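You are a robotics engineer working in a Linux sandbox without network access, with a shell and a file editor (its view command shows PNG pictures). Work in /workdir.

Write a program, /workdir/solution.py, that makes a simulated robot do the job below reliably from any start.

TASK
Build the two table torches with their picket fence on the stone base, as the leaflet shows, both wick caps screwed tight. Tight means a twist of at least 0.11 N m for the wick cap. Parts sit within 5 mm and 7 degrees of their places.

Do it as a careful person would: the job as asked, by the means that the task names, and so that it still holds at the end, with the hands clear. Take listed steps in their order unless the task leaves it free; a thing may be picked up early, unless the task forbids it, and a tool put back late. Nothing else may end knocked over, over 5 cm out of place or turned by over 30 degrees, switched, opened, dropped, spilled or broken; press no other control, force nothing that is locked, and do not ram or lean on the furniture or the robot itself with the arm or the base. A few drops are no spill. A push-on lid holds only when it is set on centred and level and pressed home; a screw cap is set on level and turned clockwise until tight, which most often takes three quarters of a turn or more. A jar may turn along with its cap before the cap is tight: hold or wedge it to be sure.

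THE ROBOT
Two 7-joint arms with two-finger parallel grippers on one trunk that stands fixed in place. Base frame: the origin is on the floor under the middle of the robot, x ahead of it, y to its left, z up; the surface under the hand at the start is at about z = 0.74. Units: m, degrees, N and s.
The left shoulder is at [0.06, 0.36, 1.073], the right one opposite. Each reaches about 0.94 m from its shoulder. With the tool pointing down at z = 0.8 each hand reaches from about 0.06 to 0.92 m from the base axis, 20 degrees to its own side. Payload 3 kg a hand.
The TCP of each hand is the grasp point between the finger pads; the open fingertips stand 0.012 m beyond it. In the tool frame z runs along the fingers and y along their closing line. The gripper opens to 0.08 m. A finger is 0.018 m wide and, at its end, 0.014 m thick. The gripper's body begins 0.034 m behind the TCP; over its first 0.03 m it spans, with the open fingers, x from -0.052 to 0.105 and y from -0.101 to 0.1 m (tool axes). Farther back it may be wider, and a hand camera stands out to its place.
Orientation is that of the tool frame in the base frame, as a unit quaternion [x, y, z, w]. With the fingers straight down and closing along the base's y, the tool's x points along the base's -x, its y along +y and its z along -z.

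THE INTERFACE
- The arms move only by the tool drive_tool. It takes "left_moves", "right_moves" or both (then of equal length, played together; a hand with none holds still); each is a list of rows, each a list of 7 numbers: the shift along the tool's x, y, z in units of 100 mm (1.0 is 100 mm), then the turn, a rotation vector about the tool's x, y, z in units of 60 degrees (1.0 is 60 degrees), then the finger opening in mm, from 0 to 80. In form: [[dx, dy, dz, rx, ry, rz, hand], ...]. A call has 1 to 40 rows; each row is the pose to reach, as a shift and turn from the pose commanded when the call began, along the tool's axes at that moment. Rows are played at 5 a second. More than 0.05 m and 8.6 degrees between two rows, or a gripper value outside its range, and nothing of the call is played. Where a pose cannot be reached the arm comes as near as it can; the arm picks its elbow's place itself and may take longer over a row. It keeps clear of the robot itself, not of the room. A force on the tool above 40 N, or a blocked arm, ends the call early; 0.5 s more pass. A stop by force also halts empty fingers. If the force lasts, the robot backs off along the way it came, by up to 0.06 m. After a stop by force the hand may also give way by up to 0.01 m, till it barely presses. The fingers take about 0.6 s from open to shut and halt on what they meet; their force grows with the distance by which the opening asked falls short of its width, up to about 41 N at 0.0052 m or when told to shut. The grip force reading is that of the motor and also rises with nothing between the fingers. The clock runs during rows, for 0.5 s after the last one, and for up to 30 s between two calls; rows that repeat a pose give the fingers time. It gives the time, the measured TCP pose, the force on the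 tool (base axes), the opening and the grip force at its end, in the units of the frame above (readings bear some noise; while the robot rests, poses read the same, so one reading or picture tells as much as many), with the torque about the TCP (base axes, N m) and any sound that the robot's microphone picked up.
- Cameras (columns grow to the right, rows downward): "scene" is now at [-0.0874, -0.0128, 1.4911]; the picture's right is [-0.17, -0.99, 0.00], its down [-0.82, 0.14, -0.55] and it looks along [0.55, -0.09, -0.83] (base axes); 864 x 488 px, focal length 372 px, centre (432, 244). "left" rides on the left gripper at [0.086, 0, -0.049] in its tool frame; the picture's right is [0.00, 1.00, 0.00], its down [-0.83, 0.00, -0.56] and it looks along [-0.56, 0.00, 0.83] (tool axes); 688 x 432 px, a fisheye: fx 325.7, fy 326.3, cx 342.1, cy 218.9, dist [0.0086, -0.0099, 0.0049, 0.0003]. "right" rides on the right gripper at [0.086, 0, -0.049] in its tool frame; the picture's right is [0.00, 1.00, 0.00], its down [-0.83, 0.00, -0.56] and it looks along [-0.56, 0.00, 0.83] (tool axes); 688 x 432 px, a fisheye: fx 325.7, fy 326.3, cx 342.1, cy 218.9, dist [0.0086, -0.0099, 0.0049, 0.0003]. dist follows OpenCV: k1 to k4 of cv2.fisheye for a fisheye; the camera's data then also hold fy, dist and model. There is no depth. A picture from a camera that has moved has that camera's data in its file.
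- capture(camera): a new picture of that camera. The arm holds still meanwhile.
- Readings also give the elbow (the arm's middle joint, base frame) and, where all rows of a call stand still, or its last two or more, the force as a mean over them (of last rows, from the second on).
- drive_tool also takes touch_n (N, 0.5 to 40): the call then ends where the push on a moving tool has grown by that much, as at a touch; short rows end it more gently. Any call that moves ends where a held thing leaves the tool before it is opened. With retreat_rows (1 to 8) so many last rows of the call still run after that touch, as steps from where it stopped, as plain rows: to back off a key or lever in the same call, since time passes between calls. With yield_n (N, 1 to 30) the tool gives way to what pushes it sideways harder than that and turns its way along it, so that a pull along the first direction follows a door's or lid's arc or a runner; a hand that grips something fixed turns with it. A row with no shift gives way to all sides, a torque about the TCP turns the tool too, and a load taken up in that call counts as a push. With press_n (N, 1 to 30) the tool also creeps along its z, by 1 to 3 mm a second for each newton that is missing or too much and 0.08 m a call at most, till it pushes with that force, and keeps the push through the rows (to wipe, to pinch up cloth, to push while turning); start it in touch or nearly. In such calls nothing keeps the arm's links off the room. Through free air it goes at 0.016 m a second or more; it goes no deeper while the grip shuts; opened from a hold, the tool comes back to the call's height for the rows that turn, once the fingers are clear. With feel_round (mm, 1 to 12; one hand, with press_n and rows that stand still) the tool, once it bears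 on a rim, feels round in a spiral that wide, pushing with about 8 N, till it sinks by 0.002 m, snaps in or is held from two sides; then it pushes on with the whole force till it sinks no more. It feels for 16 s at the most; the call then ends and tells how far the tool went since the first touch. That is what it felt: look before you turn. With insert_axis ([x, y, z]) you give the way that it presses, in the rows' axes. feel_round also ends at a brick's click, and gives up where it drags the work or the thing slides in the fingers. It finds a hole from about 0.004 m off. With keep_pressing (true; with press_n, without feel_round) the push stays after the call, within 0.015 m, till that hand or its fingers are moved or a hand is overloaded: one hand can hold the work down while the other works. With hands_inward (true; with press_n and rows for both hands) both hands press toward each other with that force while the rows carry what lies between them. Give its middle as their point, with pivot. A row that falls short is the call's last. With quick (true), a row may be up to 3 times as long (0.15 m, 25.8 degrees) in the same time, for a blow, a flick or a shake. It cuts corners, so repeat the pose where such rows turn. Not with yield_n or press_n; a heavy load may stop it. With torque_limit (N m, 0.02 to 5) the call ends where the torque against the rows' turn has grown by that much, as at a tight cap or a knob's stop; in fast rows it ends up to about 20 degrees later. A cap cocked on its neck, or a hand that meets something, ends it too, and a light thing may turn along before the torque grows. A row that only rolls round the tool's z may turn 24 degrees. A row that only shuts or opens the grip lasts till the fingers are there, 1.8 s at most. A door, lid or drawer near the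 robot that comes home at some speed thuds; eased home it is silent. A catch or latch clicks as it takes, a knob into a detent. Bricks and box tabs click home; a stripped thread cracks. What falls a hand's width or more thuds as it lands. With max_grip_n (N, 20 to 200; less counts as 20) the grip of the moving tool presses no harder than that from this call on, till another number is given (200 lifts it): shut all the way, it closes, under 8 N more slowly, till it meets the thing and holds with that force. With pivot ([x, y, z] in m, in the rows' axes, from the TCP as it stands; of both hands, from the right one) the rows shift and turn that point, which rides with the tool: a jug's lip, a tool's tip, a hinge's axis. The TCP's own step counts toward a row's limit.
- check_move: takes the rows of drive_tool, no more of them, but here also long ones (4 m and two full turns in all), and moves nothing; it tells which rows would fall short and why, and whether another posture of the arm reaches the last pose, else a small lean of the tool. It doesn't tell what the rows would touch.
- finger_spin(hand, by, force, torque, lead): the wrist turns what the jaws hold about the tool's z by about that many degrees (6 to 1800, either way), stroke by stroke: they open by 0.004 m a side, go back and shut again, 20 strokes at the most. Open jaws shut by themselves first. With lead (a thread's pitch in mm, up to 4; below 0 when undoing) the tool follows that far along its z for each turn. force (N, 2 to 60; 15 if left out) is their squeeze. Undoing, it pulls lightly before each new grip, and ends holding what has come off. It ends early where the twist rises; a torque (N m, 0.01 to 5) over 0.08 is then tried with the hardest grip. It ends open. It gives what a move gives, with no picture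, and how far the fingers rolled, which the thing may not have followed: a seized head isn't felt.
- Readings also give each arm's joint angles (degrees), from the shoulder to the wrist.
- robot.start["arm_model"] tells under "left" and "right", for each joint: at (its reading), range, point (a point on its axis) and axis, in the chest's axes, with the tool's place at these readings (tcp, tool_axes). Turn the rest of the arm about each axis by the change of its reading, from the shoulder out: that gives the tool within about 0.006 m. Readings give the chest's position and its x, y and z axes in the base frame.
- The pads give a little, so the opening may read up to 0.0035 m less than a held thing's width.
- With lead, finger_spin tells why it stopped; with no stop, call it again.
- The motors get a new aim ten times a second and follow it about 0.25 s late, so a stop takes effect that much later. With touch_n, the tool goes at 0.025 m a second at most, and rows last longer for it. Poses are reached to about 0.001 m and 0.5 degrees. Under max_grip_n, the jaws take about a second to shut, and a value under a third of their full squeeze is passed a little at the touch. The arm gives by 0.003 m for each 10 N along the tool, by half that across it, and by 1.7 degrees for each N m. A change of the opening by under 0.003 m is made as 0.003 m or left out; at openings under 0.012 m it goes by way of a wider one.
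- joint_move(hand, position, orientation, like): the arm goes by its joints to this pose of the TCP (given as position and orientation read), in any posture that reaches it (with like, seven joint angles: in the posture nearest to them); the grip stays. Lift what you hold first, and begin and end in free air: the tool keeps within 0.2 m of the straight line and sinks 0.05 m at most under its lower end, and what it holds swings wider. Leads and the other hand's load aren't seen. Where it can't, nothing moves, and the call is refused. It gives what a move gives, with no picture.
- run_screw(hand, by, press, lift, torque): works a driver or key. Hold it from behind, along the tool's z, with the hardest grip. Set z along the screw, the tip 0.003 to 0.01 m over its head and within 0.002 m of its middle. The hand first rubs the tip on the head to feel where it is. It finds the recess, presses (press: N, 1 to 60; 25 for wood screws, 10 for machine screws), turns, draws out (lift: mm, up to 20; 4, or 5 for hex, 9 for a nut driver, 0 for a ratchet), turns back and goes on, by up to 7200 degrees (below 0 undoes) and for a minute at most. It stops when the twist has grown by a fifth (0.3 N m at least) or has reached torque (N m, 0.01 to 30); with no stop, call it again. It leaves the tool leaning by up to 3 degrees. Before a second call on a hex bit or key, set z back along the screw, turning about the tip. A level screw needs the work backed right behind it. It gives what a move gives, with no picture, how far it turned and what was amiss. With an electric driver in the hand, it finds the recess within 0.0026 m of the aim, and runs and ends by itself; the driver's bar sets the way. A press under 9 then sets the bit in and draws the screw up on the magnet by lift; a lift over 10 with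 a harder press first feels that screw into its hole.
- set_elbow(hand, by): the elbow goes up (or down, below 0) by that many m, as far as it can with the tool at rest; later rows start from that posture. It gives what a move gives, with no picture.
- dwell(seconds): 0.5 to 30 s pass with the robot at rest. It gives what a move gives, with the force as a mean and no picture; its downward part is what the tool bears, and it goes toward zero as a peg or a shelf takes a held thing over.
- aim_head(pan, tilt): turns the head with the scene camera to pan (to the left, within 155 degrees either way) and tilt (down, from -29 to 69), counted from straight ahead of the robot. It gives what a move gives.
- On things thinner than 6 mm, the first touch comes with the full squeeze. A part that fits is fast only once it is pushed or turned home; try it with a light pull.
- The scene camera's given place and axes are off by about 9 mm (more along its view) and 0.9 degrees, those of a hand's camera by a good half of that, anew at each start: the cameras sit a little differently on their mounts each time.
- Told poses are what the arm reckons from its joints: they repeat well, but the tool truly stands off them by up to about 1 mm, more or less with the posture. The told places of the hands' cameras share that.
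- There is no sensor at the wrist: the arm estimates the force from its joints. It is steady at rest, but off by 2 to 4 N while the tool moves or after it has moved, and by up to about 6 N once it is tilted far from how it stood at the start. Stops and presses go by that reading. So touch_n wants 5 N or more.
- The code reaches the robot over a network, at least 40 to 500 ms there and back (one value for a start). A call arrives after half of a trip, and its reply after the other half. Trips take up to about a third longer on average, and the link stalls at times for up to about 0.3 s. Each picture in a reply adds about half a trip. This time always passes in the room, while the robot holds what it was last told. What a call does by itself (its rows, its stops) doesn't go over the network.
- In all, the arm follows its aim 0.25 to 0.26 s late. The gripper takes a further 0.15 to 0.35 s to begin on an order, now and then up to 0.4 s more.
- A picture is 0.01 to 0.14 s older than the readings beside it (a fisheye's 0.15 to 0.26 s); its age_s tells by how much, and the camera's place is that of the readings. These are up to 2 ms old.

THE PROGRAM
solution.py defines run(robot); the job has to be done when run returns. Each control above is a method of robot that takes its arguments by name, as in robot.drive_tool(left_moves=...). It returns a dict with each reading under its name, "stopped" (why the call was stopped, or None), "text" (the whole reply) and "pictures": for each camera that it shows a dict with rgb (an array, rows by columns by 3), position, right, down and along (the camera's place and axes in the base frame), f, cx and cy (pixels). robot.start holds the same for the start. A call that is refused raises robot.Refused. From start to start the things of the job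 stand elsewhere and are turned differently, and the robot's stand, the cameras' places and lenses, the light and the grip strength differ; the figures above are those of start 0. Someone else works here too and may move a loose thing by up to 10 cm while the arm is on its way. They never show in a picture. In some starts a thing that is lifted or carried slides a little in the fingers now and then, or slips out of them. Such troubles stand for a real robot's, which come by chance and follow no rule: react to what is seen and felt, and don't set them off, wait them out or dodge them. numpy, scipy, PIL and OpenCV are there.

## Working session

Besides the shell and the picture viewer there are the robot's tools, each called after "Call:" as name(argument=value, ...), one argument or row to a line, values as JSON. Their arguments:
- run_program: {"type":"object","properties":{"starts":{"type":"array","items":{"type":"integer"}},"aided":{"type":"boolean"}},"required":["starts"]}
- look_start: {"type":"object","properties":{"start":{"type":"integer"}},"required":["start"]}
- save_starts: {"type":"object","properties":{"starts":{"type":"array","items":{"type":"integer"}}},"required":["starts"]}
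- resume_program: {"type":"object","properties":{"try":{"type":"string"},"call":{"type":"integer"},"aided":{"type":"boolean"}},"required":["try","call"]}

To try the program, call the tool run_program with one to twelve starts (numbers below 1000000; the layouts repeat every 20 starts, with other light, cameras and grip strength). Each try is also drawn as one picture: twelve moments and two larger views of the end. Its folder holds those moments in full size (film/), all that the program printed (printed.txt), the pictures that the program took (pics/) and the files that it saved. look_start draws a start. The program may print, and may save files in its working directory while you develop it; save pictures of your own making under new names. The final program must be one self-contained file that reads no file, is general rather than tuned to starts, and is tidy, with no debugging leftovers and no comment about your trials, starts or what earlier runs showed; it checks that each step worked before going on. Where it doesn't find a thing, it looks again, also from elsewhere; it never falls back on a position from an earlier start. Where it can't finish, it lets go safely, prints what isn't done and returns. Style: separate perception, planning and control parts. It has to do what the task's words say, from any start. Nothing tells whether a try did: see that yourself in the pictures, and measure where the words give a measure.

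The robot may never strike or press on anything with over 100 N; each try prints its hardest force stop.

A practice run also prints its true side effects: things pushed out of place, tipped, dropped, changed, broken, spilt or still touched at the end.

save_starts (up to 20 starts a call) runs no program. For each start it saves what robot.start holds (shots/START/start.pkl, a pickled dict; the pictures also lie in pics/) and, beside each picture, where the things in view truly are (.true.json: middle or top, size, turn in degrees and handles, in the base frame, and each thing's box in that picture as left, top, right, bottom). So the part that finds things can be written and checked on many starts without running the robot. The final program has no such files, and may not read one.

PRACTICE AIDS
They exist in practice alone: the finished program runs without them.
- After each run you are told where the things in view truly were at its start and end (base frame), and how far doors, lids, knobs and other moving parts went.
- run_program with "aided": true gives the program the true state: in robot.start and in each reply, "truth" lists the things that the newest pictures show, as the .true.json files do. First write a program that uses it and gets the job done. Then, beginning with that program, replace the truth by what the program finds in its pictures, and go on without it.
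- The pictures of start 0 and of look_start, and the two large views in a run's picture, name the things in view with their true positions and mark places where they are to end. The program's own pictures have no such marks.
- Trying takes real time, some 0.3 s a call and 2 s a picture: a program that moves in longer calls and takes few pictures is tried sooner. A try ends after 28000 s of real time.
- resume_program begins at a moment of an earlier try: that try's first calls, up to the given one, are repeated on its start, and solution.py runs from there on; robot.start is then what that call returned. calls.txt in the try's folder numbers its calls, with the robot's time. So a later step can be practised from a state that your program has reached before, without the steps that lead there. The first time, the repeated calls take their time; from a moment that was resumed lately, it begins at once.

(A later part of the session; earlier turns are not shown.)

```bash
cd /workdir; ls runs/004_start0 runs/004_start0/pics | tr '\n' ' '; grep -v "stop=None" runs/004_start0/log.txt | cut -c1-400; cat > dev/sheet.py <<'EOF'
import sys,cv2,numpy as np,glob,os
def sheet(files,out,cols=3,rot=False,scale=1.0,crop=None):
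    ims=[]
    for f in files:
        im=cv2.imread(f) if isinstance(f,str) else f.copy()
        if crop: im=im[crop[1]:crop[3],crop[0]:crop[2]]
        if rot: im=im[::-1,::-1].copy()
        if scale!=1: im=cv2.resize(im,None,fx=scale,fy=scale,interpolation=cv2.INTER_CUBIC if scale>1 else cv2.INTER_AREA)
        im=im.copy()
        if isinstance(f,str): cv2.putText(im,os.path.basename(f)[:-4],(5,15),0,.5,(0,255,255),1)
        ims.append(im)
    H=max(i.shape[0] for i in ims);W=max(i.shape[1] for i in ims)
    ims=[cv2.copyMakeBorder(i,0,H-i.shape[0],0,W-i.shape[1],0) for i in ims]
    while len(ims)%cols: ims.append(ims[0]*0)
    cv2.imwrite(out,np.vstack([np.hstack(ims[k:k+cols]) for k in range(0,len(ims),cols)]))
EOF
python3 -c "
import sys;sys.path.insert(0,'dev')
from sheet import *
fs=sorted(glob.glob('runs/004_start0/pics/*.png'))[3:]
sheet(fs[:6],'view/a.png',2,True,1.3);sheet(fs[6:12],'view/b.png',3);sheet(fs[12:],'view/c.png',3)"
```

```text
runs/004_start0: calls.txt film film.png log.txt pics printed.txt solution.py  runs/004_start0/pics: 000_left.json 000_left.png 000_right.json 000_right.png 000_scene.json 000_scene.png 003_right.json 003_right.png 006_right.json 006_right.png 008_right.json 008_right.png 010_right.json 010_right.png 013_right.json 013_right.png 015_right.json 015_right.png 019_right.json 019_right.png 021_right.json 021_right.png 023_right.json 023_right.png 027_right.json 027_right.png 029_right.json 029_right.png 031_right.json 031_right.png 037_left.json 037_left.png 042_left.json 042_left.png 047_left.json 047_left.png 052_left.json 052_left.png 057_left.json 057_left.png 062_left.json 062_left.png 067_left.json 067_left.png 071_left.json 071_left.png 076_left.json 076_left.png 081_left.json 081_left.png 086_left.json 086_left.png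 091_left.json 091_left.png [{'name': 'small picket fence', 'centre': [0.316, 0.067, 0.779], 'size': [0.19, 0.043, 0.078], 'yaw': -76.0, 'tilt': 0, 'foot_top_z': [0.74, 0.818]}, {'name': 'bamboo cane', 'centre': [0.398, 0.288, 0.816], 'size': [0.02, 0.02, 0.14], 'yaw': -88.0, 'tilt': 0, 'foot_top_z': [0.746, 0.886]}, {'name': 'torch basket', 'centre': [0.321, 0.275, 0.784], 'size': [0.053, 0.053, 0.088], 'yaw': -9.0, 'tilt':
[16.6]  right p=[0.5752, -0.3482, 0.909] q=[-0.003, 0.951, -0.002, 0.309] F=[1.9, 0.9, -0.7] T=[-0.19, 0.14, -0.31] w=0.08 g=0.1 j=[-70.7, 21.8, 62.3, 138.2, -115.6, 10.9, 96.3] stop=stopped in row 1 (right hand): the arm was blocked (forearm on something outside); the commanded pose is now the measured one
      ['the right forearm leant on something, up to 55 N', 'stops so far: 1', 'stopped in row 1 (right hand): the arm was blocked (forearm on something outside); the commanded pose is now the measured one']
[18.3]  right p=[0.4733, -0.3164, 0.8811] q=[-0.001, 0.998, -0.006, 0.063] F=[0.8, -0.3, 0.3] T=[0.05, 0.14, -0.11] w=0.08 g=0.0 j=[-92.1, 22.3, 89.8, 154.0, -53.0, 28.6, 43.9] stop=stopped in row 6 (right hand): the arm was blocked (forearm on something outside); the commanded pose is now the measured one
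      ['the right forearm leant on something, up to 16 N', 'stops so far: 2', 'stopped in row 6 (right hand): the arm was blocked (forearm on something outside); the commanded pose is now the measured one']
[19.6]  right p=[0.4603, -0.3121, 0.8781] q=[-0.001, 0.999, -0.007, 0.054] F=[1.0, -0.4, 0.2] T=[-0.02, 0.11, -0.11] w=0.08 g=0.0 j=[-94.1, 22.4, 92.2, 155.6, -52.9, 29.1, 44.7] stop=stopped in row 2 (right hand): the arm was blocked; the commanded pose is now the measured one
      ['the right forearm leant on something, up to 33 N', 'hardest press of base, trunk or arm so far: 31 N', 'stops so far: 3', 'stopped in row 2 (right hand): the arm was blocked; the commanded pose is now the measured one']
      ["right hand out of reach, approached as far as the arm can: row 4 (row 4: the arm would meet the robot's body; short by 0.01 m and 2.0 degrees)", 'the right forearm leant on something, up to 8 N', 'hardest press of base, trunk or arm so far: 31 N', 'stops so far: 3']
      ['right hand out of reach, approached as far as the arm can: row 1 (row 1: joint 4 at its end (1 is at the shoulder); short by 0.027 m and 6.0 degrees)', 'hardest press of base, trunk or arm so far: 31 N', 'stops so far: 3']
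      ["right hand out of reach, approached as far as the arm can: row 1 (row 1: the arm would meet the robot's body; short by 0.023 m and 7.0 degrees)", 'hardest press of base, trunk or arm so far: 31 N', 'stops so far: 3']
      ["right hand out of reach, approached as far as the arm can: row 1 (row 1: the arm would meet the robot's body; short by 0.017 m and 3.0 degrees)", 'hardest press of base, trunk or arm so far: 31 N', 'stops so far: 3']
      ["right hand out of reach, approached as far as the arm can: row 3 (row 3: the arm would meet the robot's body; short by 0.032 m and 2.0 degrees)", 'hardest press of base, trunk or arm so far: 31 N', 'stops so far: 3']
      ['right hand out of reach, approached as far as the arm can: row 1 (row 1: joint 1 at its end (1 is at the shoulder); short by 0.01 m and 2.0 degrees)', 'hardest press of base, trunk or arm so far: 31 N', 'stops so far: 3']
      ['right hand out of reach, approached as far as the arm can: row 1 (row 1: joint 1 at its end (1 is at the shoulder); short by 0.034 m and 3.0 degrees)', 'hardest press of base, trunk or arm so far: 31 N', 'stops so far: 3']
      ['hardest press of base, trunk or arm so far: 31 N', 'stops so far: 3']
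      ['hardest press of base, trunk or arm so far: 31 N', 'stops so far: 3']
      ['hardest press of base, trunk or arm so far: 31 N', 'stops so far: 3']
      ['hardest press of base, trunk or arm so far: 31 N', 'stops so far: 3']
      ['hardest press of base, trunk or arm so far: 31 N', 'stops so far: 3']
      ['hardest press of base, trunk or arm so far: 31 N', 'stops so far: 3']
      ['hardest press of base, trunk or arm so far: 31 N', 'stops so far: 3']
      ['hardest press of base, trunk or arm so far: 31 N', 'stops so far: 3']
      ['hardest press of base, trunk or arm so far: 31 N', 'stops so far: 3']
      ['hardest press of base, trunk or arm so far: 31 N', 'stops so far: 3']
      ['hardest press of base, trunk or arm so far: 31 N', 'stops so far: 3']
      ['hardest press of base, trunk or arm so far: 31 N', 'stops so far: 3']
      ['hardest press of base, trunk or arm so far: 31 N', 'stops so far: 3']
      ['hardest press of base, trunk or arm so far: 31 N', 'stops so far: 3']
      ['hardest press of base, trunk or arm so far: 31 N', 'stops so far: 3']
      ['hardest press of base, trunk or arm so far: 31 N', 'stops so far: 3']
      ['hardest press of base, trunk or arm so far: 31 N', 'stops so far: 3']
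      ['hardest press of base, trunk or arm so far: 31 N', 'stops so far: 3']
[63.7]  left p=[0.5745, 0.1983, 1.0118] q=[0.037, 0.961, 0.006, -0.274] F=[-1.4, 0.8, 0.7] T=[0.0, -0.28, -0.28] w=0.08 g=0.0 j=[22.4, 21.5, -8.5, 96.1, 8.4, 94.1, 7.4] stop=stopped in row 10 (left hand): the force on the tool passed its limit at 40 N (the readings are from after the stop); the commanded pose is now the measured one
      ['hardest press of base, trunk or arm so far: 31 N', 'stops so far: 4, the hardest at 40 N', 'stopped in row 10 (left hand): the force on the tool passed its limit at 40 N (the readings are from after the stop); the commanded pose is now the measured one']
[64.8]  left p=[0.577, 0.1994, 1.0072] q=[0.02, 0.964, 0.025, -0.263] F=[-3.3, 0.4, 2.6] T=[0.01, -0.38, 0.09] w=0.08 g=0.1 j=[23.1, 21.5, -8.7, 96.7, 7.0, 92.5, 10.1] stop=stopped in row 2 (left hand): the force on the tool passed its limit at 44 N (the readings are from after the stop); the commanded pose is now the measured one
      ['hardest press of base, trunk or arm so far: 31 N', 'stops so far: 5, the hardest at 44 N', 'stopped in row 2 (left hand): the force on the tool passed its limit at 44 N (the readings are from after the stop); the commanded pose is now the measured one']
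[66.1]  left p=[0.5796, 0.2005, 1.013] q=[0.011, 0.96, 0.012, -0.28] F=[-3.4, 1.7, 2.6] T=[-0.06, -0.35, 0.07] w=0.08 g=0.0 j=[22.1, 22.8, -8.7, 94.1, 8.7, 95.5, 10.1] stop=stopped in row 1 (left hand): the force on the tool passed its limit at 40 N (the readings are from after the stop); the commanded pose is now the measured one
      ['hardest press of base, trunk or arm so far: 31 N', 'stops so far: 6, the hardest at 44 N', 'stopped in row 1 (left hand): the force on the tool passed its limit at 40 N (the readings are from after the stop); the commanded pose is now the measured one']
      ['hardest press of base, trunk or arm so far: 31 N', 'stops so far: 6, the hardest at 44 N']
      ['hardest press of base, trunk or arm so far: 31 N', 'stops so far: 6, the hardest at 44 N']
      ['hardest press of base, trunk or arm so far: 31 N', 'stops so far: 6, the hardest at 44 N']
      ['hardest press of base, trunk or arm so far: 31 N', 'stops so far: 6, the hardest at 44 N']
[74.3]  left p=[0.5424, 0.2192, 0.9832] q=[0.573, 0.82, 0.002, 0.001] F=[-0.5, 0.5, 0.6] T=[0.12, -0.32, -0.03] w=0.08 g=0.1 j=[25.2, -1.2, -8.8, 134.0, -0.5, 46.9, -53.2] stop=stopped in row 3 (left hand): the force on the tool passed its limit at 40 N (the readings are from after the stop); the commanded pose is now the measured one
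      ['hardest press of base, trunk or arm so far: 31 N', 'stops so far: 7, the hardest at 44 N', 'stopped in row 3 (left hand): the force on the tool passed its limit at 40 N (the readings are from after the stop); the commanded pose is now the measured one']
      ['hardest press of base, trunk or arm so far: 31 N', 'stops so far: 7, the hardest at 44 N']
      ['hardest press of base, trunk or arm so far: 31 N', 'stops so far: 7, the hardest at 44 N']
      ['hardest press of base, trunk or arm so far: 31 N', 'stops so far: 7, the hardest at 44 N']
      ['hardest press of base, trunk or arm so far: 31 N', 'stops so far: 7, the hardest at 44 N']
      ['hardest press of base, trunk or arm so far: 31 N', 'stops so far: 7, the hardest at 44 N']
      ['hardest press of base, trunk or arm so far: 31 N', 'stops so far: 7, the hardest at 44 N']
      ['hardest press of base, trunk or arm so far: 31 N', 'stops so far: 7, the hardest at 44 N']
      ['hardest press of base, trunk or arm so far: 31 N', 'stops so far: 7, the hardest at 44 N']
      ['hardest press of base, trunk or arm so far: 31 N', 'stops so far: 7, the hardest at 44 N']
      ['hardest press of base, trunk or arm so far: 31 N', 'stops so far: 7, the hardest at 44 N']
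```

View /workdir/view/a.png

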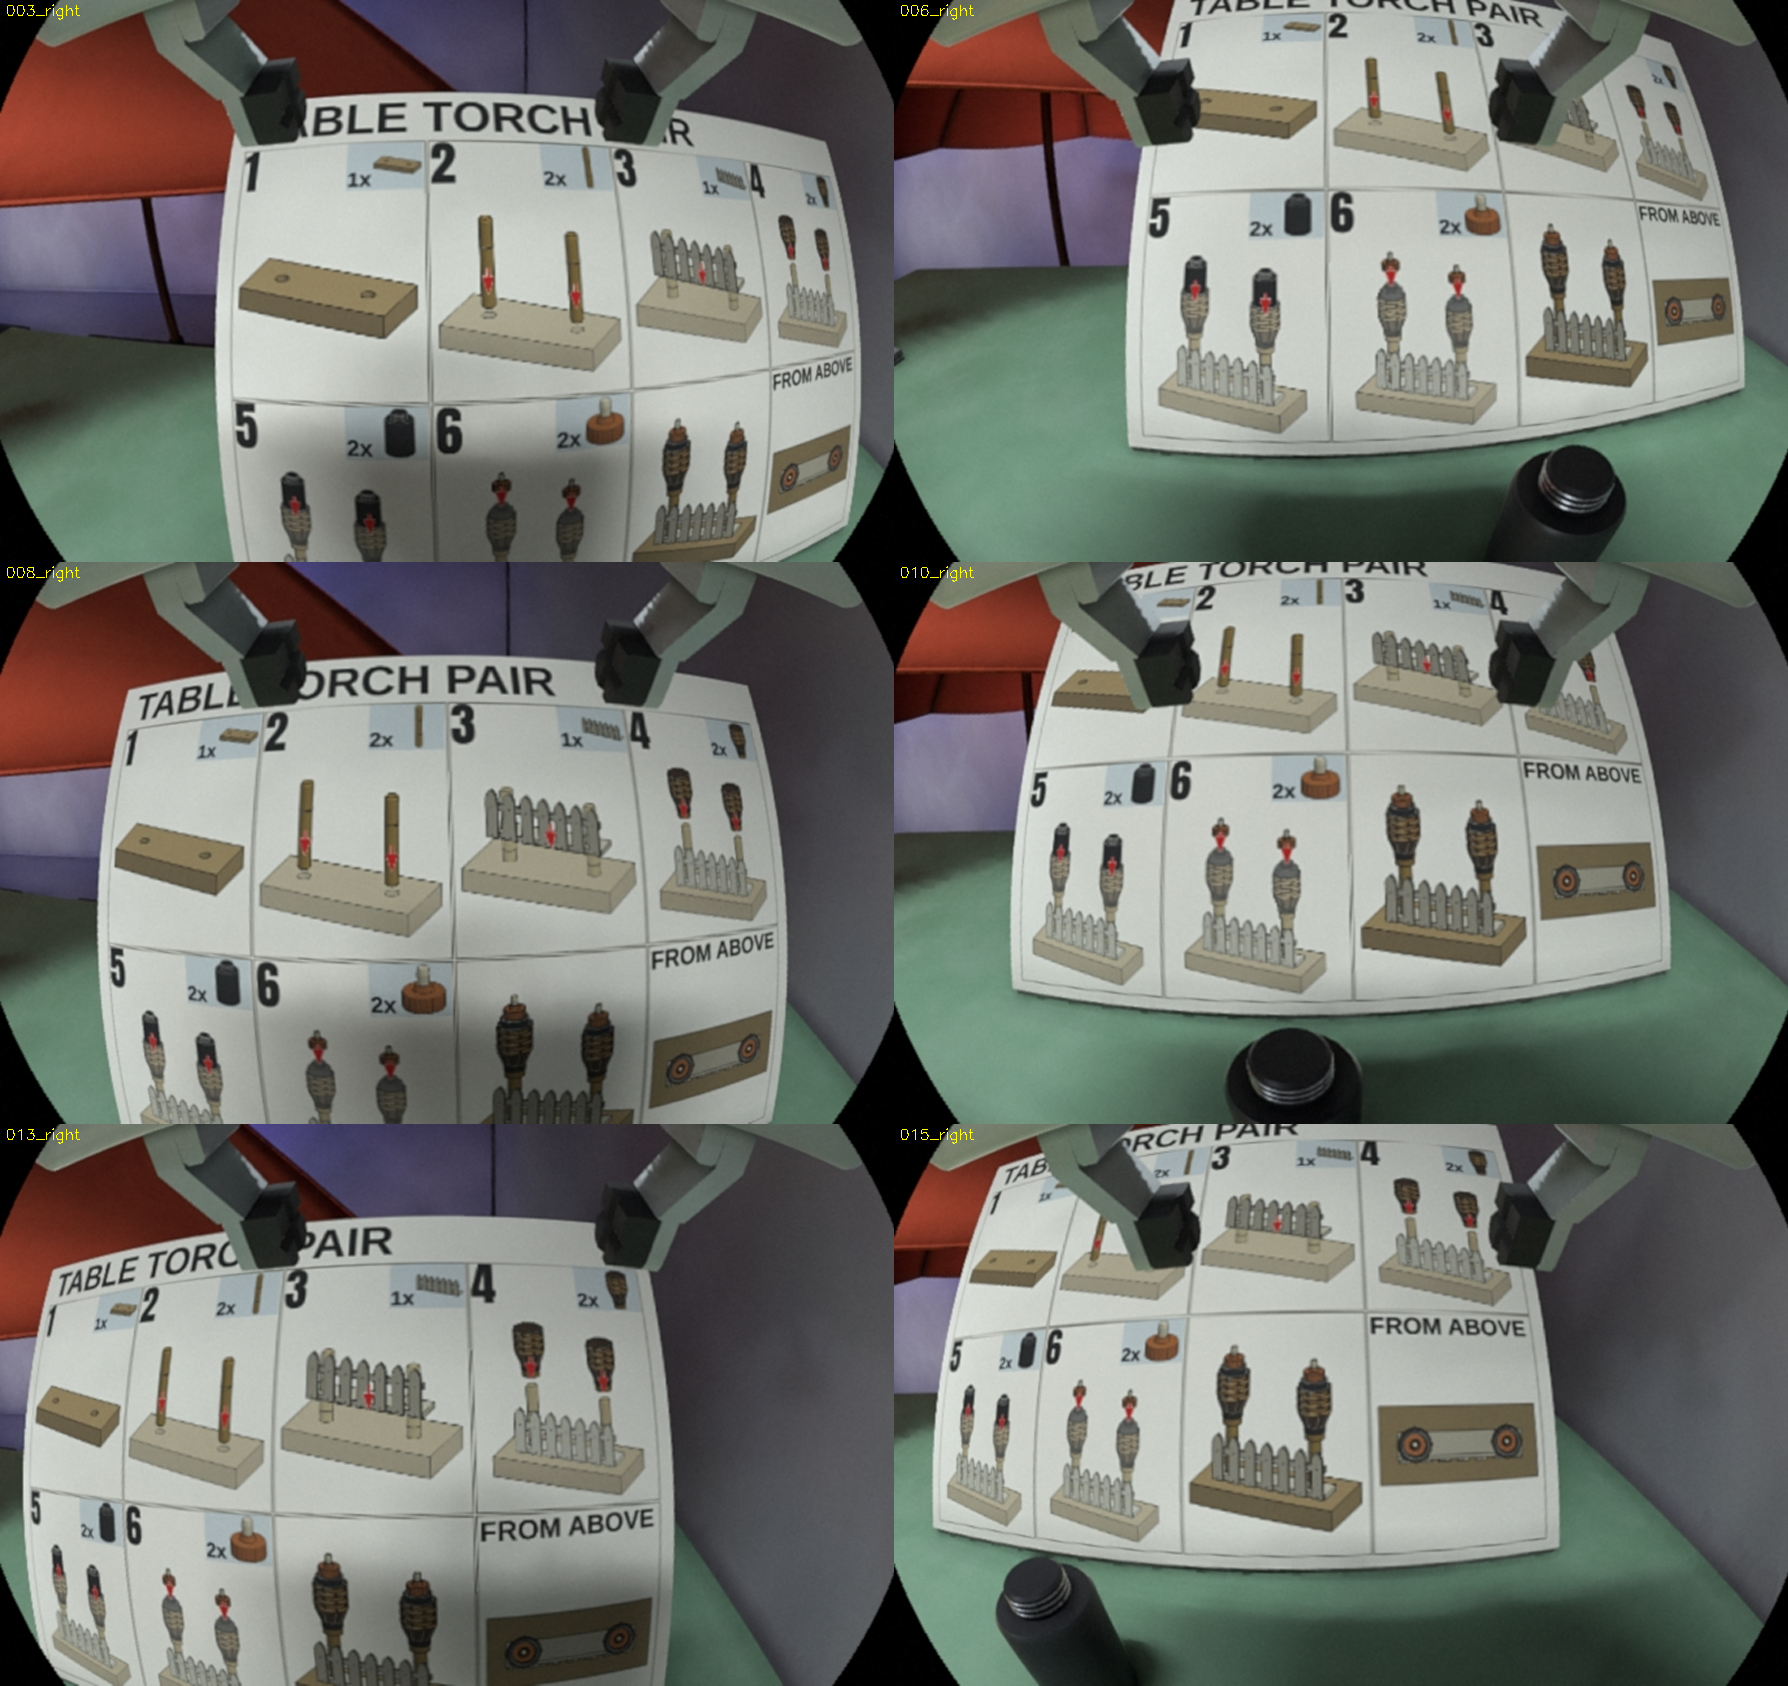

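View /workdir/view/c.png

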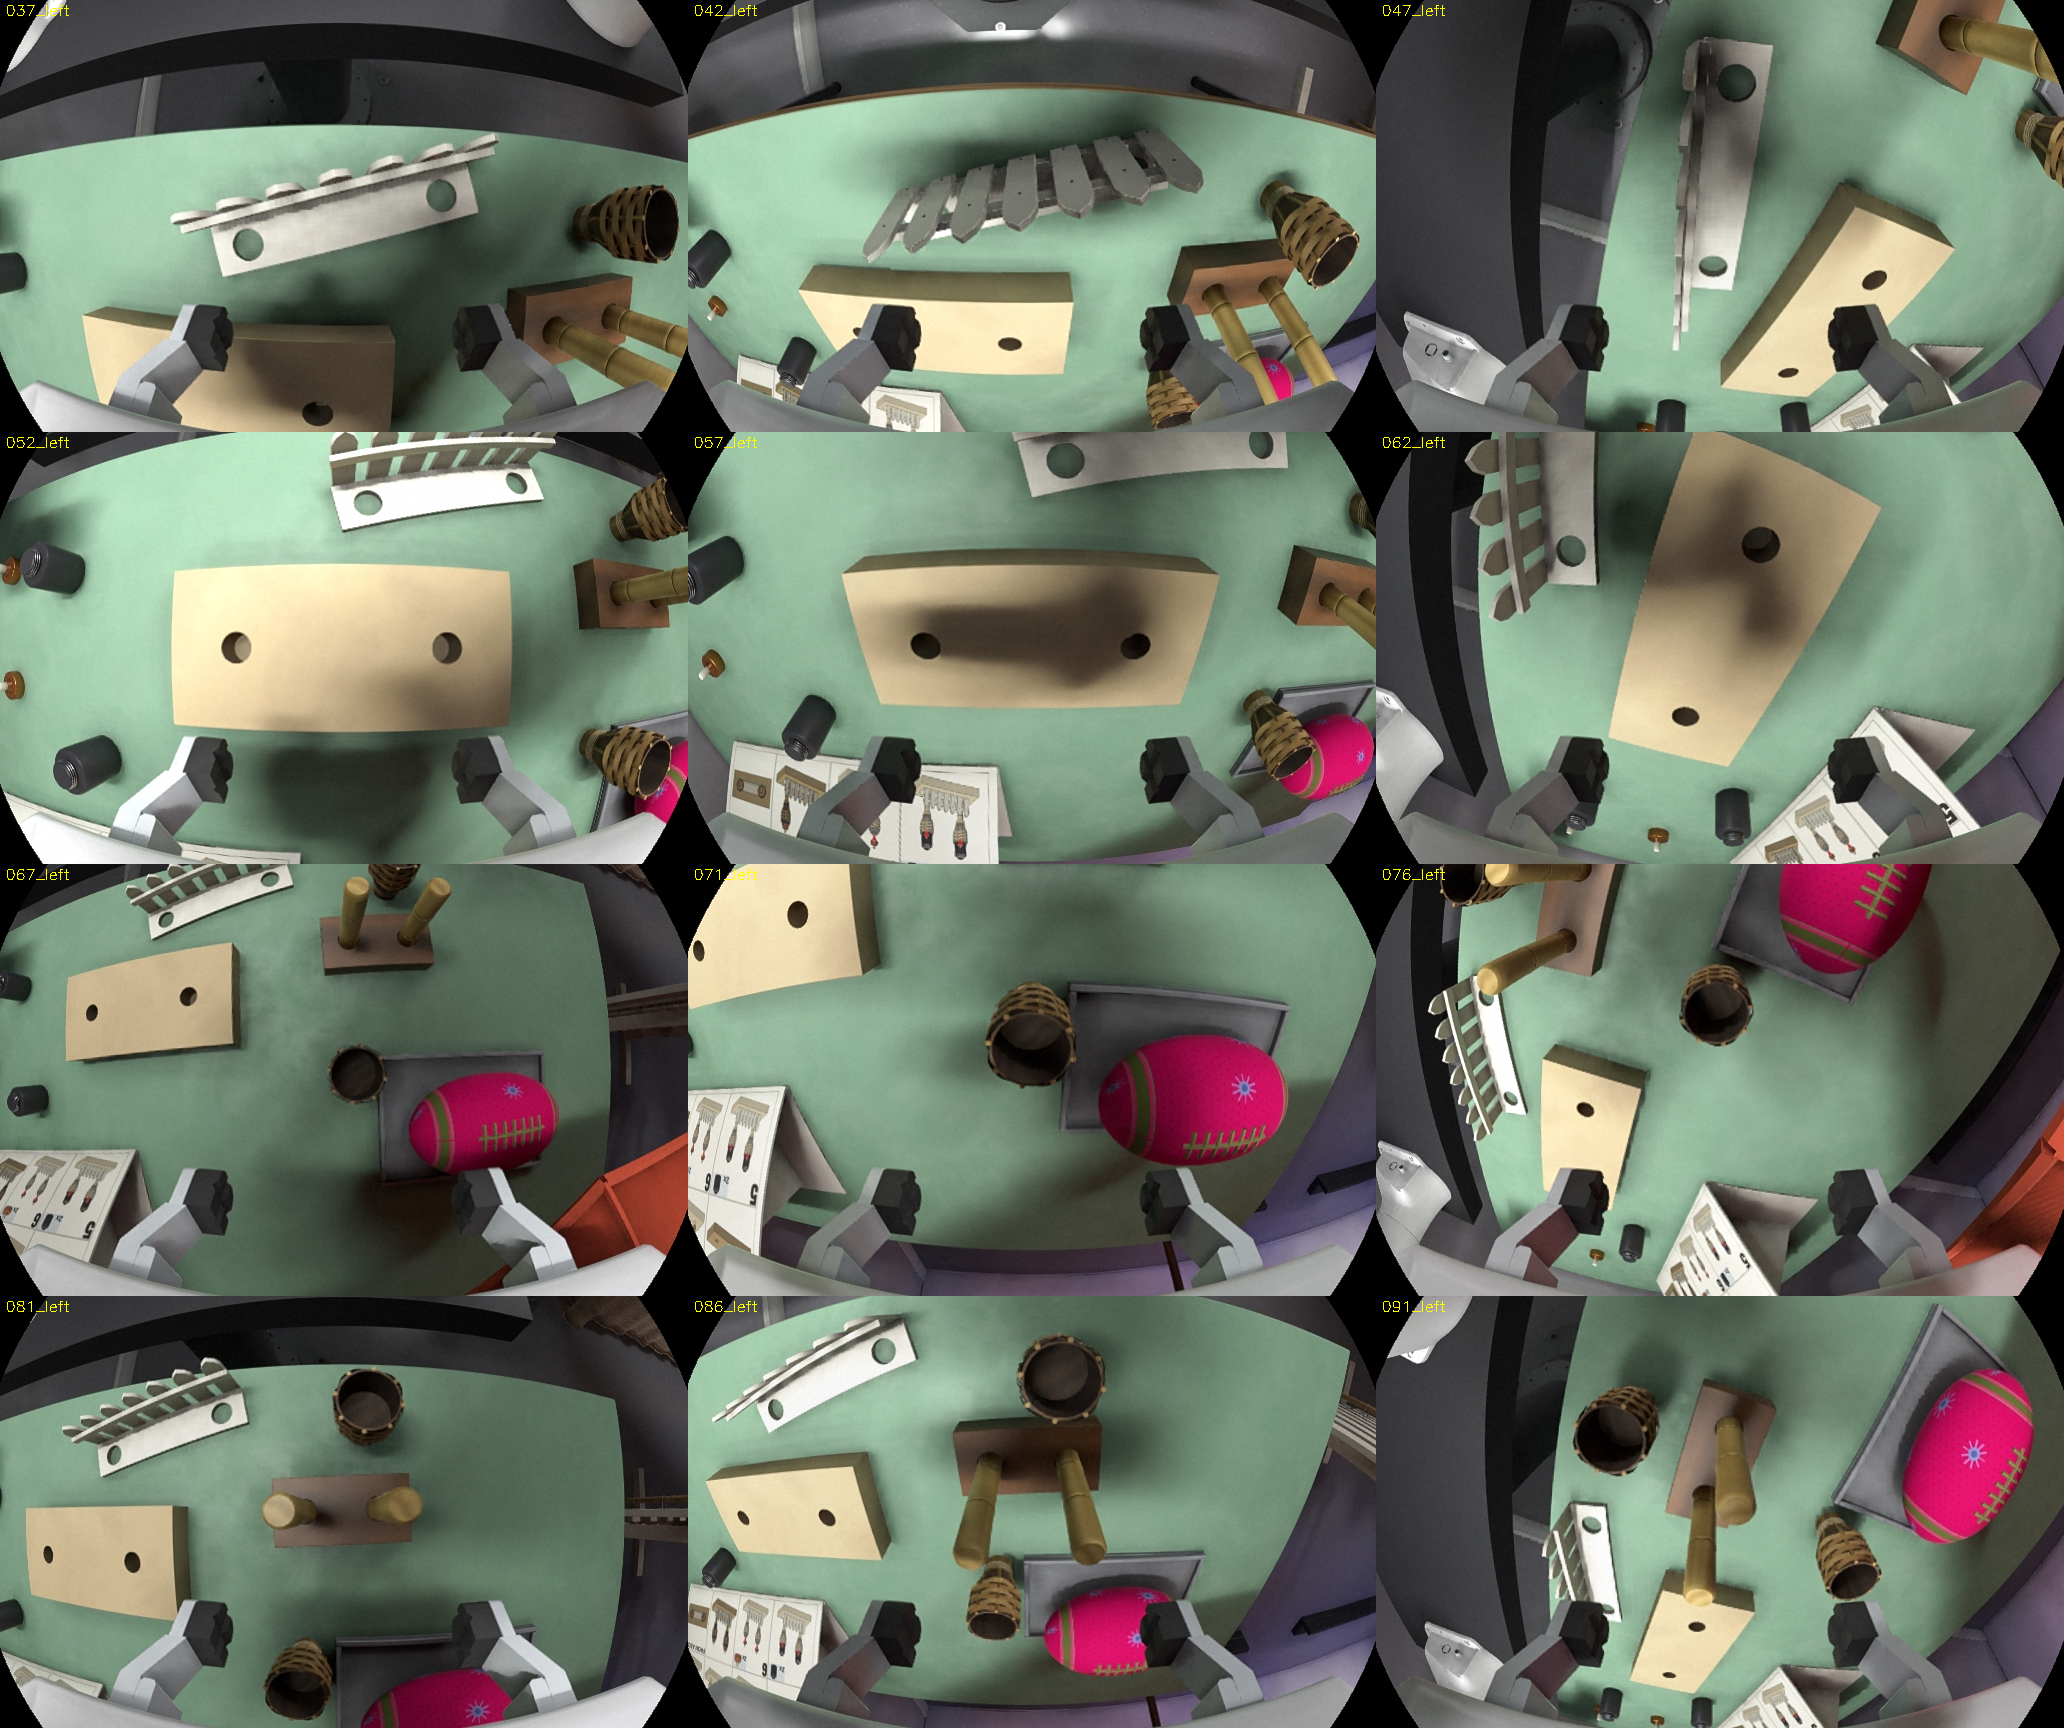

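View /workdir/runs/004_start0/film.png

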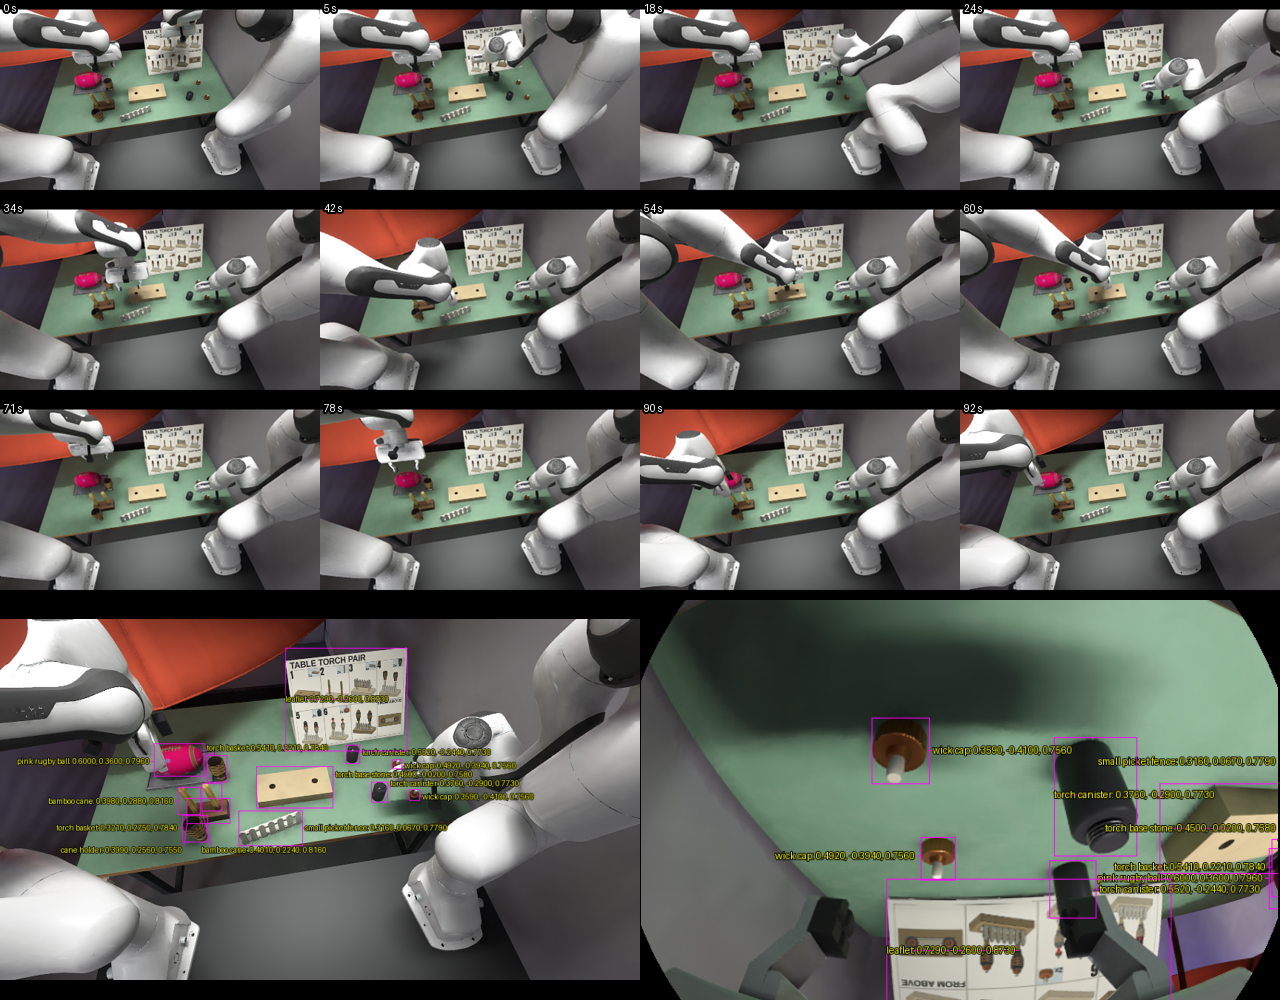

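```bash
cd /workdir; grep "^\[[67]" runs/004_start0/log.txt | cut -c1-260 | tail -14; cat runs/004_start0/calls.txt | sed -n 50,66p | cut -c1-200; ls runs/004_start0/film; python3 -c "
import sys;sys.path.insert(0,'dev')
from sheet import *
sheet([f'shots/{i}/pics/000_{c}.png' for i,c in ((18,'scene'),(2,'scene'),(16,'scene'),(5,'left'))],'view/a.png',2)"
```

```text
[7.5]  right p=[0.6429, -0.2597, 0.9964] q=[0.002, 0.951, 0.0, 0.309] F=[1.8, 1.7, -0.7] T=[-0.31, 0.02, -0.33] w=0.08 g=0.0 j=[5.4, 5.5, -0.8, 135.9, -46.1, 3.7, 50.0] stop=None
[60.9]  left p=[0.4413, 0.0052, 0.972] q=[0.572, 0.82, -0.002, 0.0] F=[-1.0, -0.3, -0.5] T=[0.02, -0.31, 0.03] w=0.08 g=0.0 j=[33.4, 2.8, 9.6, 130.9, -0.3, 46.2, -26.7] stop=None
[63.7]  left p=[0.5745, 0.1983, 1.0118] q=[0.037, 0.961, 0.006, -0.274] F=[-1.4, 0.8, 0.7] T=[0.0, -0.28, -0.28] w=0.08 g=0.0 j=[22.4, 21.5, -8.5, 96.1, 8.4, 94.1, 7.4] stop=stopped in row 10 (left hand): the force on the tool passed its limit at 40 N (the rea
[64.8]  left p=[0.577, 0.1994, 1.0072] q=[0.02, 0.964, 0.025, -0.263] F=[-3.3, 0.4, 2.6] T=[0.01, -0.38, 0.09] w=0.08 g=0.1 j=[23.1, 21.5, -8.7, 96.7, 7.0, 92.5, 10.1] stop=stopped in row 2 (left hand): the force on the tool passed its limit at 44 N (the readi
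[66.1]  left p=[0.5796, 0.2005, 1.013] q=[0.011, 0.96, 0.012, -0.28] F=[-3.4, 1.7, 2.6] T=[-0.06, -0.35, 0.07] w=0.08 g=0.0 j=[22.1, 22.8, -8.7, 94.1, 8.7, 95.5, 10.1] stop=stopped in row 1 (left hand): the force on the tool passed its limit at 40 N (the readi
[67.8]  left p=[0.5428, 0.2201, 1.0091] q=[0.001, 1.0, -0.004, -0.003] F=[-0.7, -0.4, -2.0] T=[0.17, -0.2, 0.16] w=0.08 g=0.0 j=[24.6, -3.3, -8.6, 132.1, 0.1, 51.4, 15.9] stop=None
[69.2]  left p=[0.5429, 0.2212, 0.9305] q=[0.0, 1.0, -0.001, -0.002] F=[-0.8, -0.7, -0.3] T=[0.12, -0.17, 0.08] w=0.08 g=0.0 j=[24.2, 4.5, -8.2, 136.0, 1.3, 39.6, 15.1] stop=None
[70.7]  left p=[0.5419, 0.2212, 1.0092] q=[-0.003, 1.0, -0.001, 0.0] F=[0.0, 0.5, -1.4] T=[-0.06, -0.21, -0.03] w=0.08 g=0.1 j=[24.0, -3.6, -7.8, 132.6, -0.5, 51.0, 16.9] stop=None
[73.1]  left p=[0.5418, 0.219, 1.0106] q=[0.575, 0.818, 0.001, 0.001] F=[-0.4, 1.2, -0.7] T=[0.04, -0.35, 0.16] w=0.08 g=0.0 j=[25.3, -3.6, -8.9, 132.3, -0.8, 51.2, -53.3] stop=None
[74.3]  left p=[0.5424, 0.2192, 0.9832] q=[0.573, 0.82, 0.002, 0.001] F=[-0.5, 0.5, 0.6] T=[0.12, -0.32, -0.03] w=0.08 g=0.1 j=[25.2, -1.2, -8.8, 134.0, -0.5, 46.9, -53.2] stop=stopped in row 3 (left hand): the force on the tool passed its limit at 40 N (the r
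[75.4]  left p=[0.5417, 0.2193, 1.0099] q=[0.573, 0.82, 0.0, -0.001] F=[-0.9, 0.7, -0.8] T=[-0.12, -0.23, 0.06] w=0.08 g=0.0 j=[25.0, -3.6, -8.7, 132.3, -0.7, 51.2, -53.2] stop=None
[78.2]  left p=[0.4432, 0.2558, 1.0315] q=[0.001, 0.956, 0.0, -0.294] F=[-0.2, 1.4, 1.3] T=[-0.2, -0.53, -0.21] w=0.08 g=0.1 j=[20.7, -2.2, -8.8, 125.3, 6.3, 90.5, 10.0] stop=None
[79.9]  left p=[0.4437, 0.2563, 0.9515] q=[0.001, 0.957, 0.0, -0.291] F=[-2.5, 1.1, 1.5] T=[-0.23, -0.48, -0.15] w=0.08 g=0.0 j=[20.3, 4.2, -8.4, 130.4, 7.2, 79.0, 8.1] stop=None
50 58.1 s drive_tool
51 59.5 s drive_tool
52 59.7 s capture
53 60.9 s drive_tool
54 63.7 s drive_tool
55 64.8 s drive_tool
56 64.9 s capture
57 66.1 s drive_tool
58 67.8 s drive_tool
59 69.2 s drive_tool
60 69.5 s capture
61 70.7 s drive_tool
62 73.1 s drive_tool
63 74.3 s drive_tool
64 74.4 s capture
65 75.4 s drive_tool
66 78.2 s drive_tool
00_0s.png
01_5s.png
02_18s.png
03_24s.png
04_34s.png
05_42s.png
06_54s.png
07_60s.png
08_71s.png
09_78s.png
10_90s.png
11_92s.png
```

```bash
cd /workdir; python3 -c "
import sys;sys.path.insert(0,'dev')
from sheet import *
sheet([f'shots/{i}/pics/000_{c}.png' for i,c in ((0,'left'),(1,'left'),(5,'left'),(9,'left'),(13,'left'),(11,'left'))],'view/a.png',3,True)"; cat shots/9/pics/000_left.json
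```

```text
{"position": [0.4953, 0.342, 1.1249], "right": [0.0008, 1.0, -0.0015], "down": [0.8267, 0.0002, 0.5627], "along": [0.5627, -0.0017, -0.8267], "f": 325.7, "cx": 342.1, "cy": 218.9, "fy": 326.3, "dist": [0.0086, -0.0099, 0.0049, 0.0003], "model": "fisheye", "age_s": 0.212}
```

View /workdir/view/a.png

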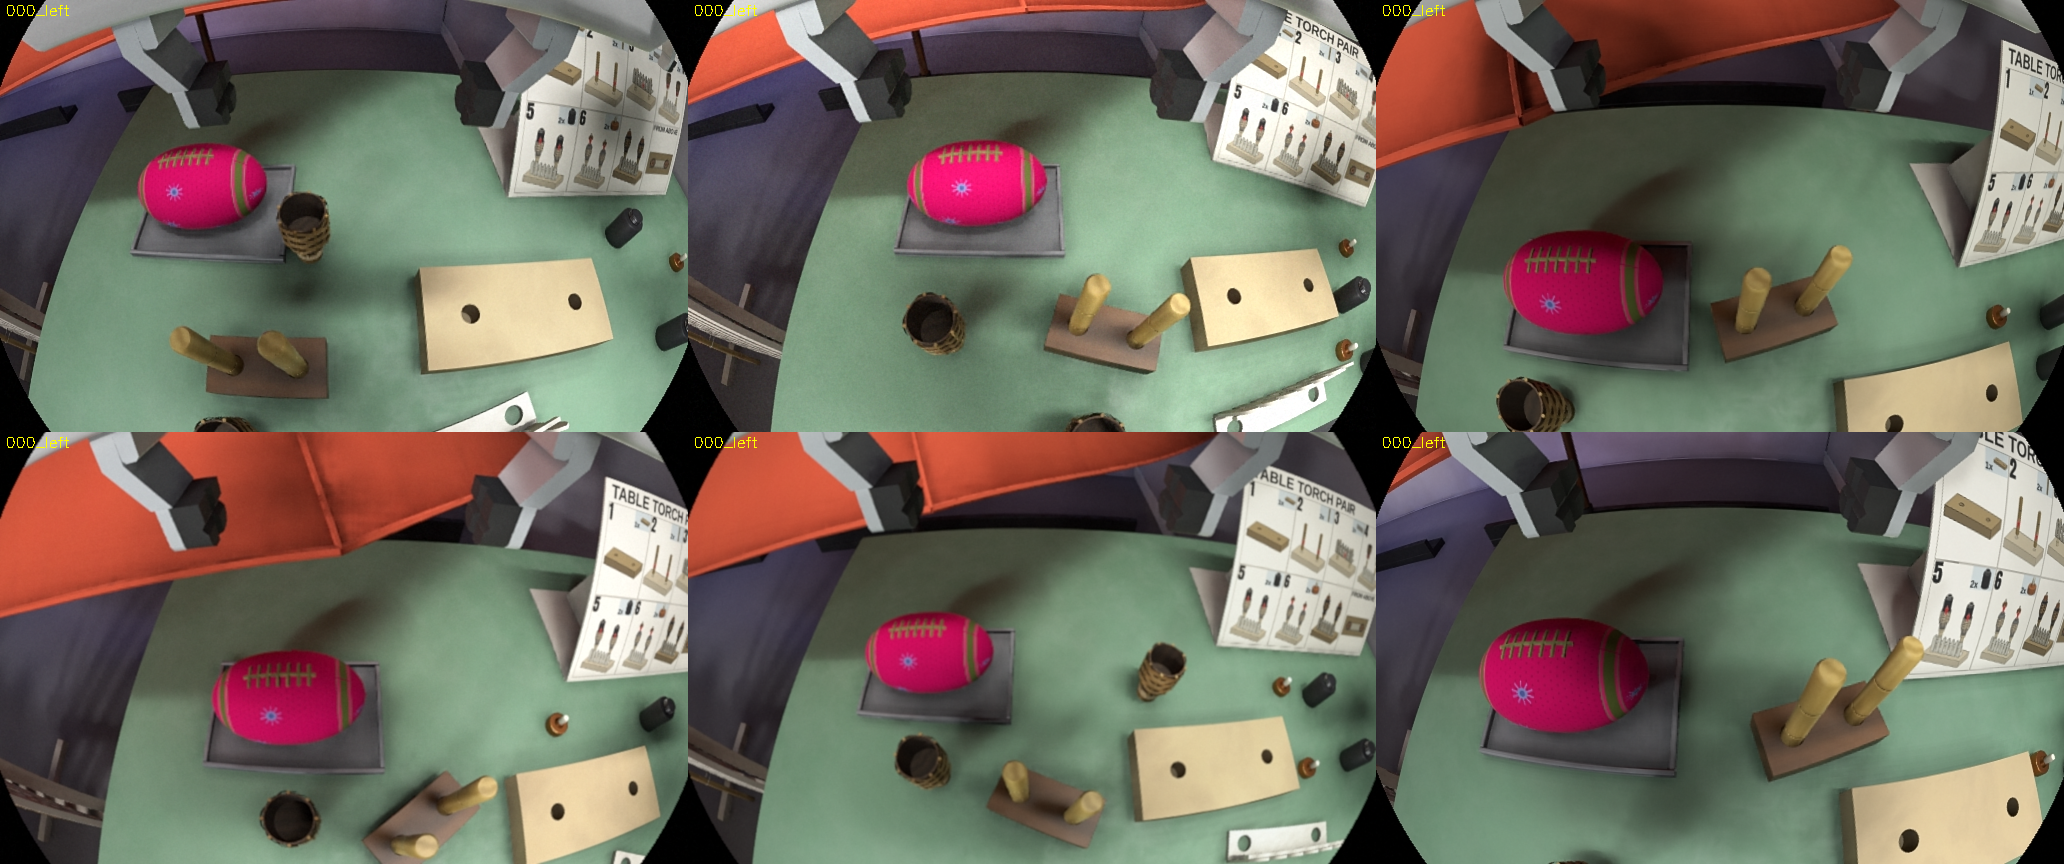

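```bash
cd /workdir; cat > dev/geo.py <<'EOF'
import numpy as np, json, pickle, cv2
np.set_printoptions(precision=4, suppress=True, linewidth=200)
def axes(c): return np.array([c['right'],c['down'],c['along']],float)
def rays(c,uv):
    uv=np.atleast_2d(np.array(uv,float))
    x=(uv[:,0]-c['cx'])/c['f']; y=(uv[:,1]-c['cy'])/c.get('fy',c['f'])
    if 'dist' in c:
        r=np.hypot(x,y)+1e-12; t=r.copy(); k=c['dist']
        for _ in range(5): t=r/(1+k[0]*t**2+k[1]*t**4+k[2]*t**6+k[3]*t**8)
        d=np.c_[x/r*np.sin(t),y/r*np.sin(t),np.cos(t)]
    else:
        d=np.c_[x,y,np.ones_like(x)]; d/=np.linalg.norm(d,axis=1)[:,None]
    return d@axes(c)
def proj(c,P):
    q=(np.atleast_2d(P)-np.array(c['position']))@axes(c).T
    if 'dist' in c:
        r=np.hypot(q[:,0],q[:,1])+1e-12; t=np.arctan2(r,q[:,2]); k=c['dist']
        s=t*(1+k[0]*t**2+k[1]*t**4+k[2]*t**6+k[3]*t**8)/r
    else: s=1/q[:,2]
    return np.c_[c['cx']+c['f']*q[:,0]*s,c['cy']+c.get('fy',c['f'])*q[:,1]*s]
def onz(c,uv,z):
    d=rays(c,uv); p=np.array(c['position']); return p+d*((z-p[2])/d[:,2])[:,None]
def tri(os_,ds):
    A=sum(np.eye(3)-np.outer(d,d) for d in ds); b=sum((np.eye(3)-np.outer(d,d))@o for o,d in zip(os_,ds))
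    x=np.linalg.solve(A,b); return x,[np.linalg.norm(np.cross(x-o,d)) for o,d in zip(os_,ds)]
def start(i): return pickle.load(open(f'/workdir/shots/{i}/start.pkl','rb'))
def truth(i):
    th={}
    for c in ('scene','left','right'):
        for t in json.load(open(f'/workdir/shots/{i}/pics/000_{c}.true.json'))['things']: th[(t['name'],tuple(t['centre']))]=t
    return list(th.values())
def stone(i): return np.array([t for t in truth(i) if 'stone' in t['name']][0]['centre'])*[1,1,0]
def load(p):
    c=json.load(open(p+'.json')); c['rgb']=cv2.imread(p+'.png')[:,:,::-1].copy(); return c
EOF
python3 - <<'EOF'
import sys;sys.path.insert(0,'dev')
from geo import *
def T(obs):
    o=[];d=[]
    for i,cam,uv in obs:
        c=start(i)['pictures'][cam]; o.append(c['position']-stone(i)); d.append(rays(c,uv)[0])
    return tri(o,d)
print('rib tip',T([(5,'left',(542,307)),(9,'left',(346,310)),(13,'left',(446,351)),(1,'left',(349,421))]))
print('right tip',T([(2,'scene',(550,74)),(18,'scene',(538,89)),(16,'scene',(448,58)),(5,'scene',(1427-864,1043-976)),(12,'scene',(458,16))]))
# edge on plane z
for i,cam,uvs in ((9,'left',[(687,431-183),(587,431-163),(487,431-140),(346,310),(280,431-92),(220,431-66)]),):
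    c=start(i)['pictures'][cam]; print(onz(c,uvs,1.0)-stone(i))
c=start(2)['pictures']['scene']; print(onz(c,[(120,118),(200,126),(280,133),(430,117),(500,95),(550,74)],1.0)-stone(2))
print('table',onz(c,[(222,283),(686,332),(313,140)],0.74)-stone(2))
c=start(7)['pictures']['scene']; print('table',onz(c,[(1064-864,287),(1515-864,299),(1135-864,135),(1460-864,137)],0.74)-stone(7))
import collections
R=collections.defaultdict(list)
for i in range(20):
    for t in truth(i): R[t['name']].append([*(np.array(t['centre'])-stone(i))[:2],t['yaw']])
for k,v in R.items(): v=np.array(v); print(k,v.min(0),v.max(0))
EOF
```

```text
rib tip (array([0.1261, 0.3144, 1.0176]), [np.float64(0.0011409421023734943), np.float64(0.001388737255665354), np.float64(0.0021668749662941632), np.float64(0.001595565938418567)])
right tip (array([ 0.5684, -0.234 ,  1.0337]), [np.float64(0.011443817983039426), np.float64(0.0026241247109154726), np.float64(0.00421047882522522), np.float64(0.0058077507621699664), np.float64(0.010856274741755918)])
[[0.1104 0.6081 1.    ]
 [0.1197 0.4745 1.    ]
 [0.1328 0.3992 1.    ]
 [0.1454 0.314  1.    ]
 [0.1775 0.2701 1.    ]
 [0.2213 0.2141 1.    ]]
[[ 0.1424  1.0281  1.    ]
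 [ 0.1324  0.7669  1.    ]
 [ 0.128   0.5234  1.    ]
 [ 0.2756  0.1218  1.    ]
 [ 0.4505 -0.0827  1.    ]
 [ 0.6432 -0.2584  1.    ]]
table [[-0.2145  0.6232  0.74  ]
 [-0.1936 -0.5739  0.74  ]
 [ 0.5106  0.6444  0.74  ]]
table [[-0.1838  0.6441  0.74  ]
 [-0.2024 -0.5394  0.74  ]
 [ 0.5142  0.6774  0.74  ]
 [ 0.5193 -0.609   0.74  ]]
small picket fence [  -0.168   -0.128 -115.   ] [ -0.101   0.087 100.   ]
bamboo cane [  -0.127    0.105 -113.   ] [  0.136   0.328 -52.   ]
torch basket [  -0.15     0.082 -171.   ] [  0.16   0.44 180.  ]
torch canister [  -0.174   -0.413 -143.   ] [  0.168   0.068 178.   ]
wick cap [  -0.184   -0.43  -179.   ] [  0.119   0.087 180.   ]
leaflet [   0.238   -0.297 -107.   ] [  0.335  -0.183 -75.   ]
cane holder [  -0.118    0.136 -113.   ] [  0.128   0.296 -52.   ]
pink rugby ball [  0.149   0.38  -88.   ] [  0.15    0.382 -87.   ]
torch base stone [  0.   0. -90.] [  0.   0. -90.]
```

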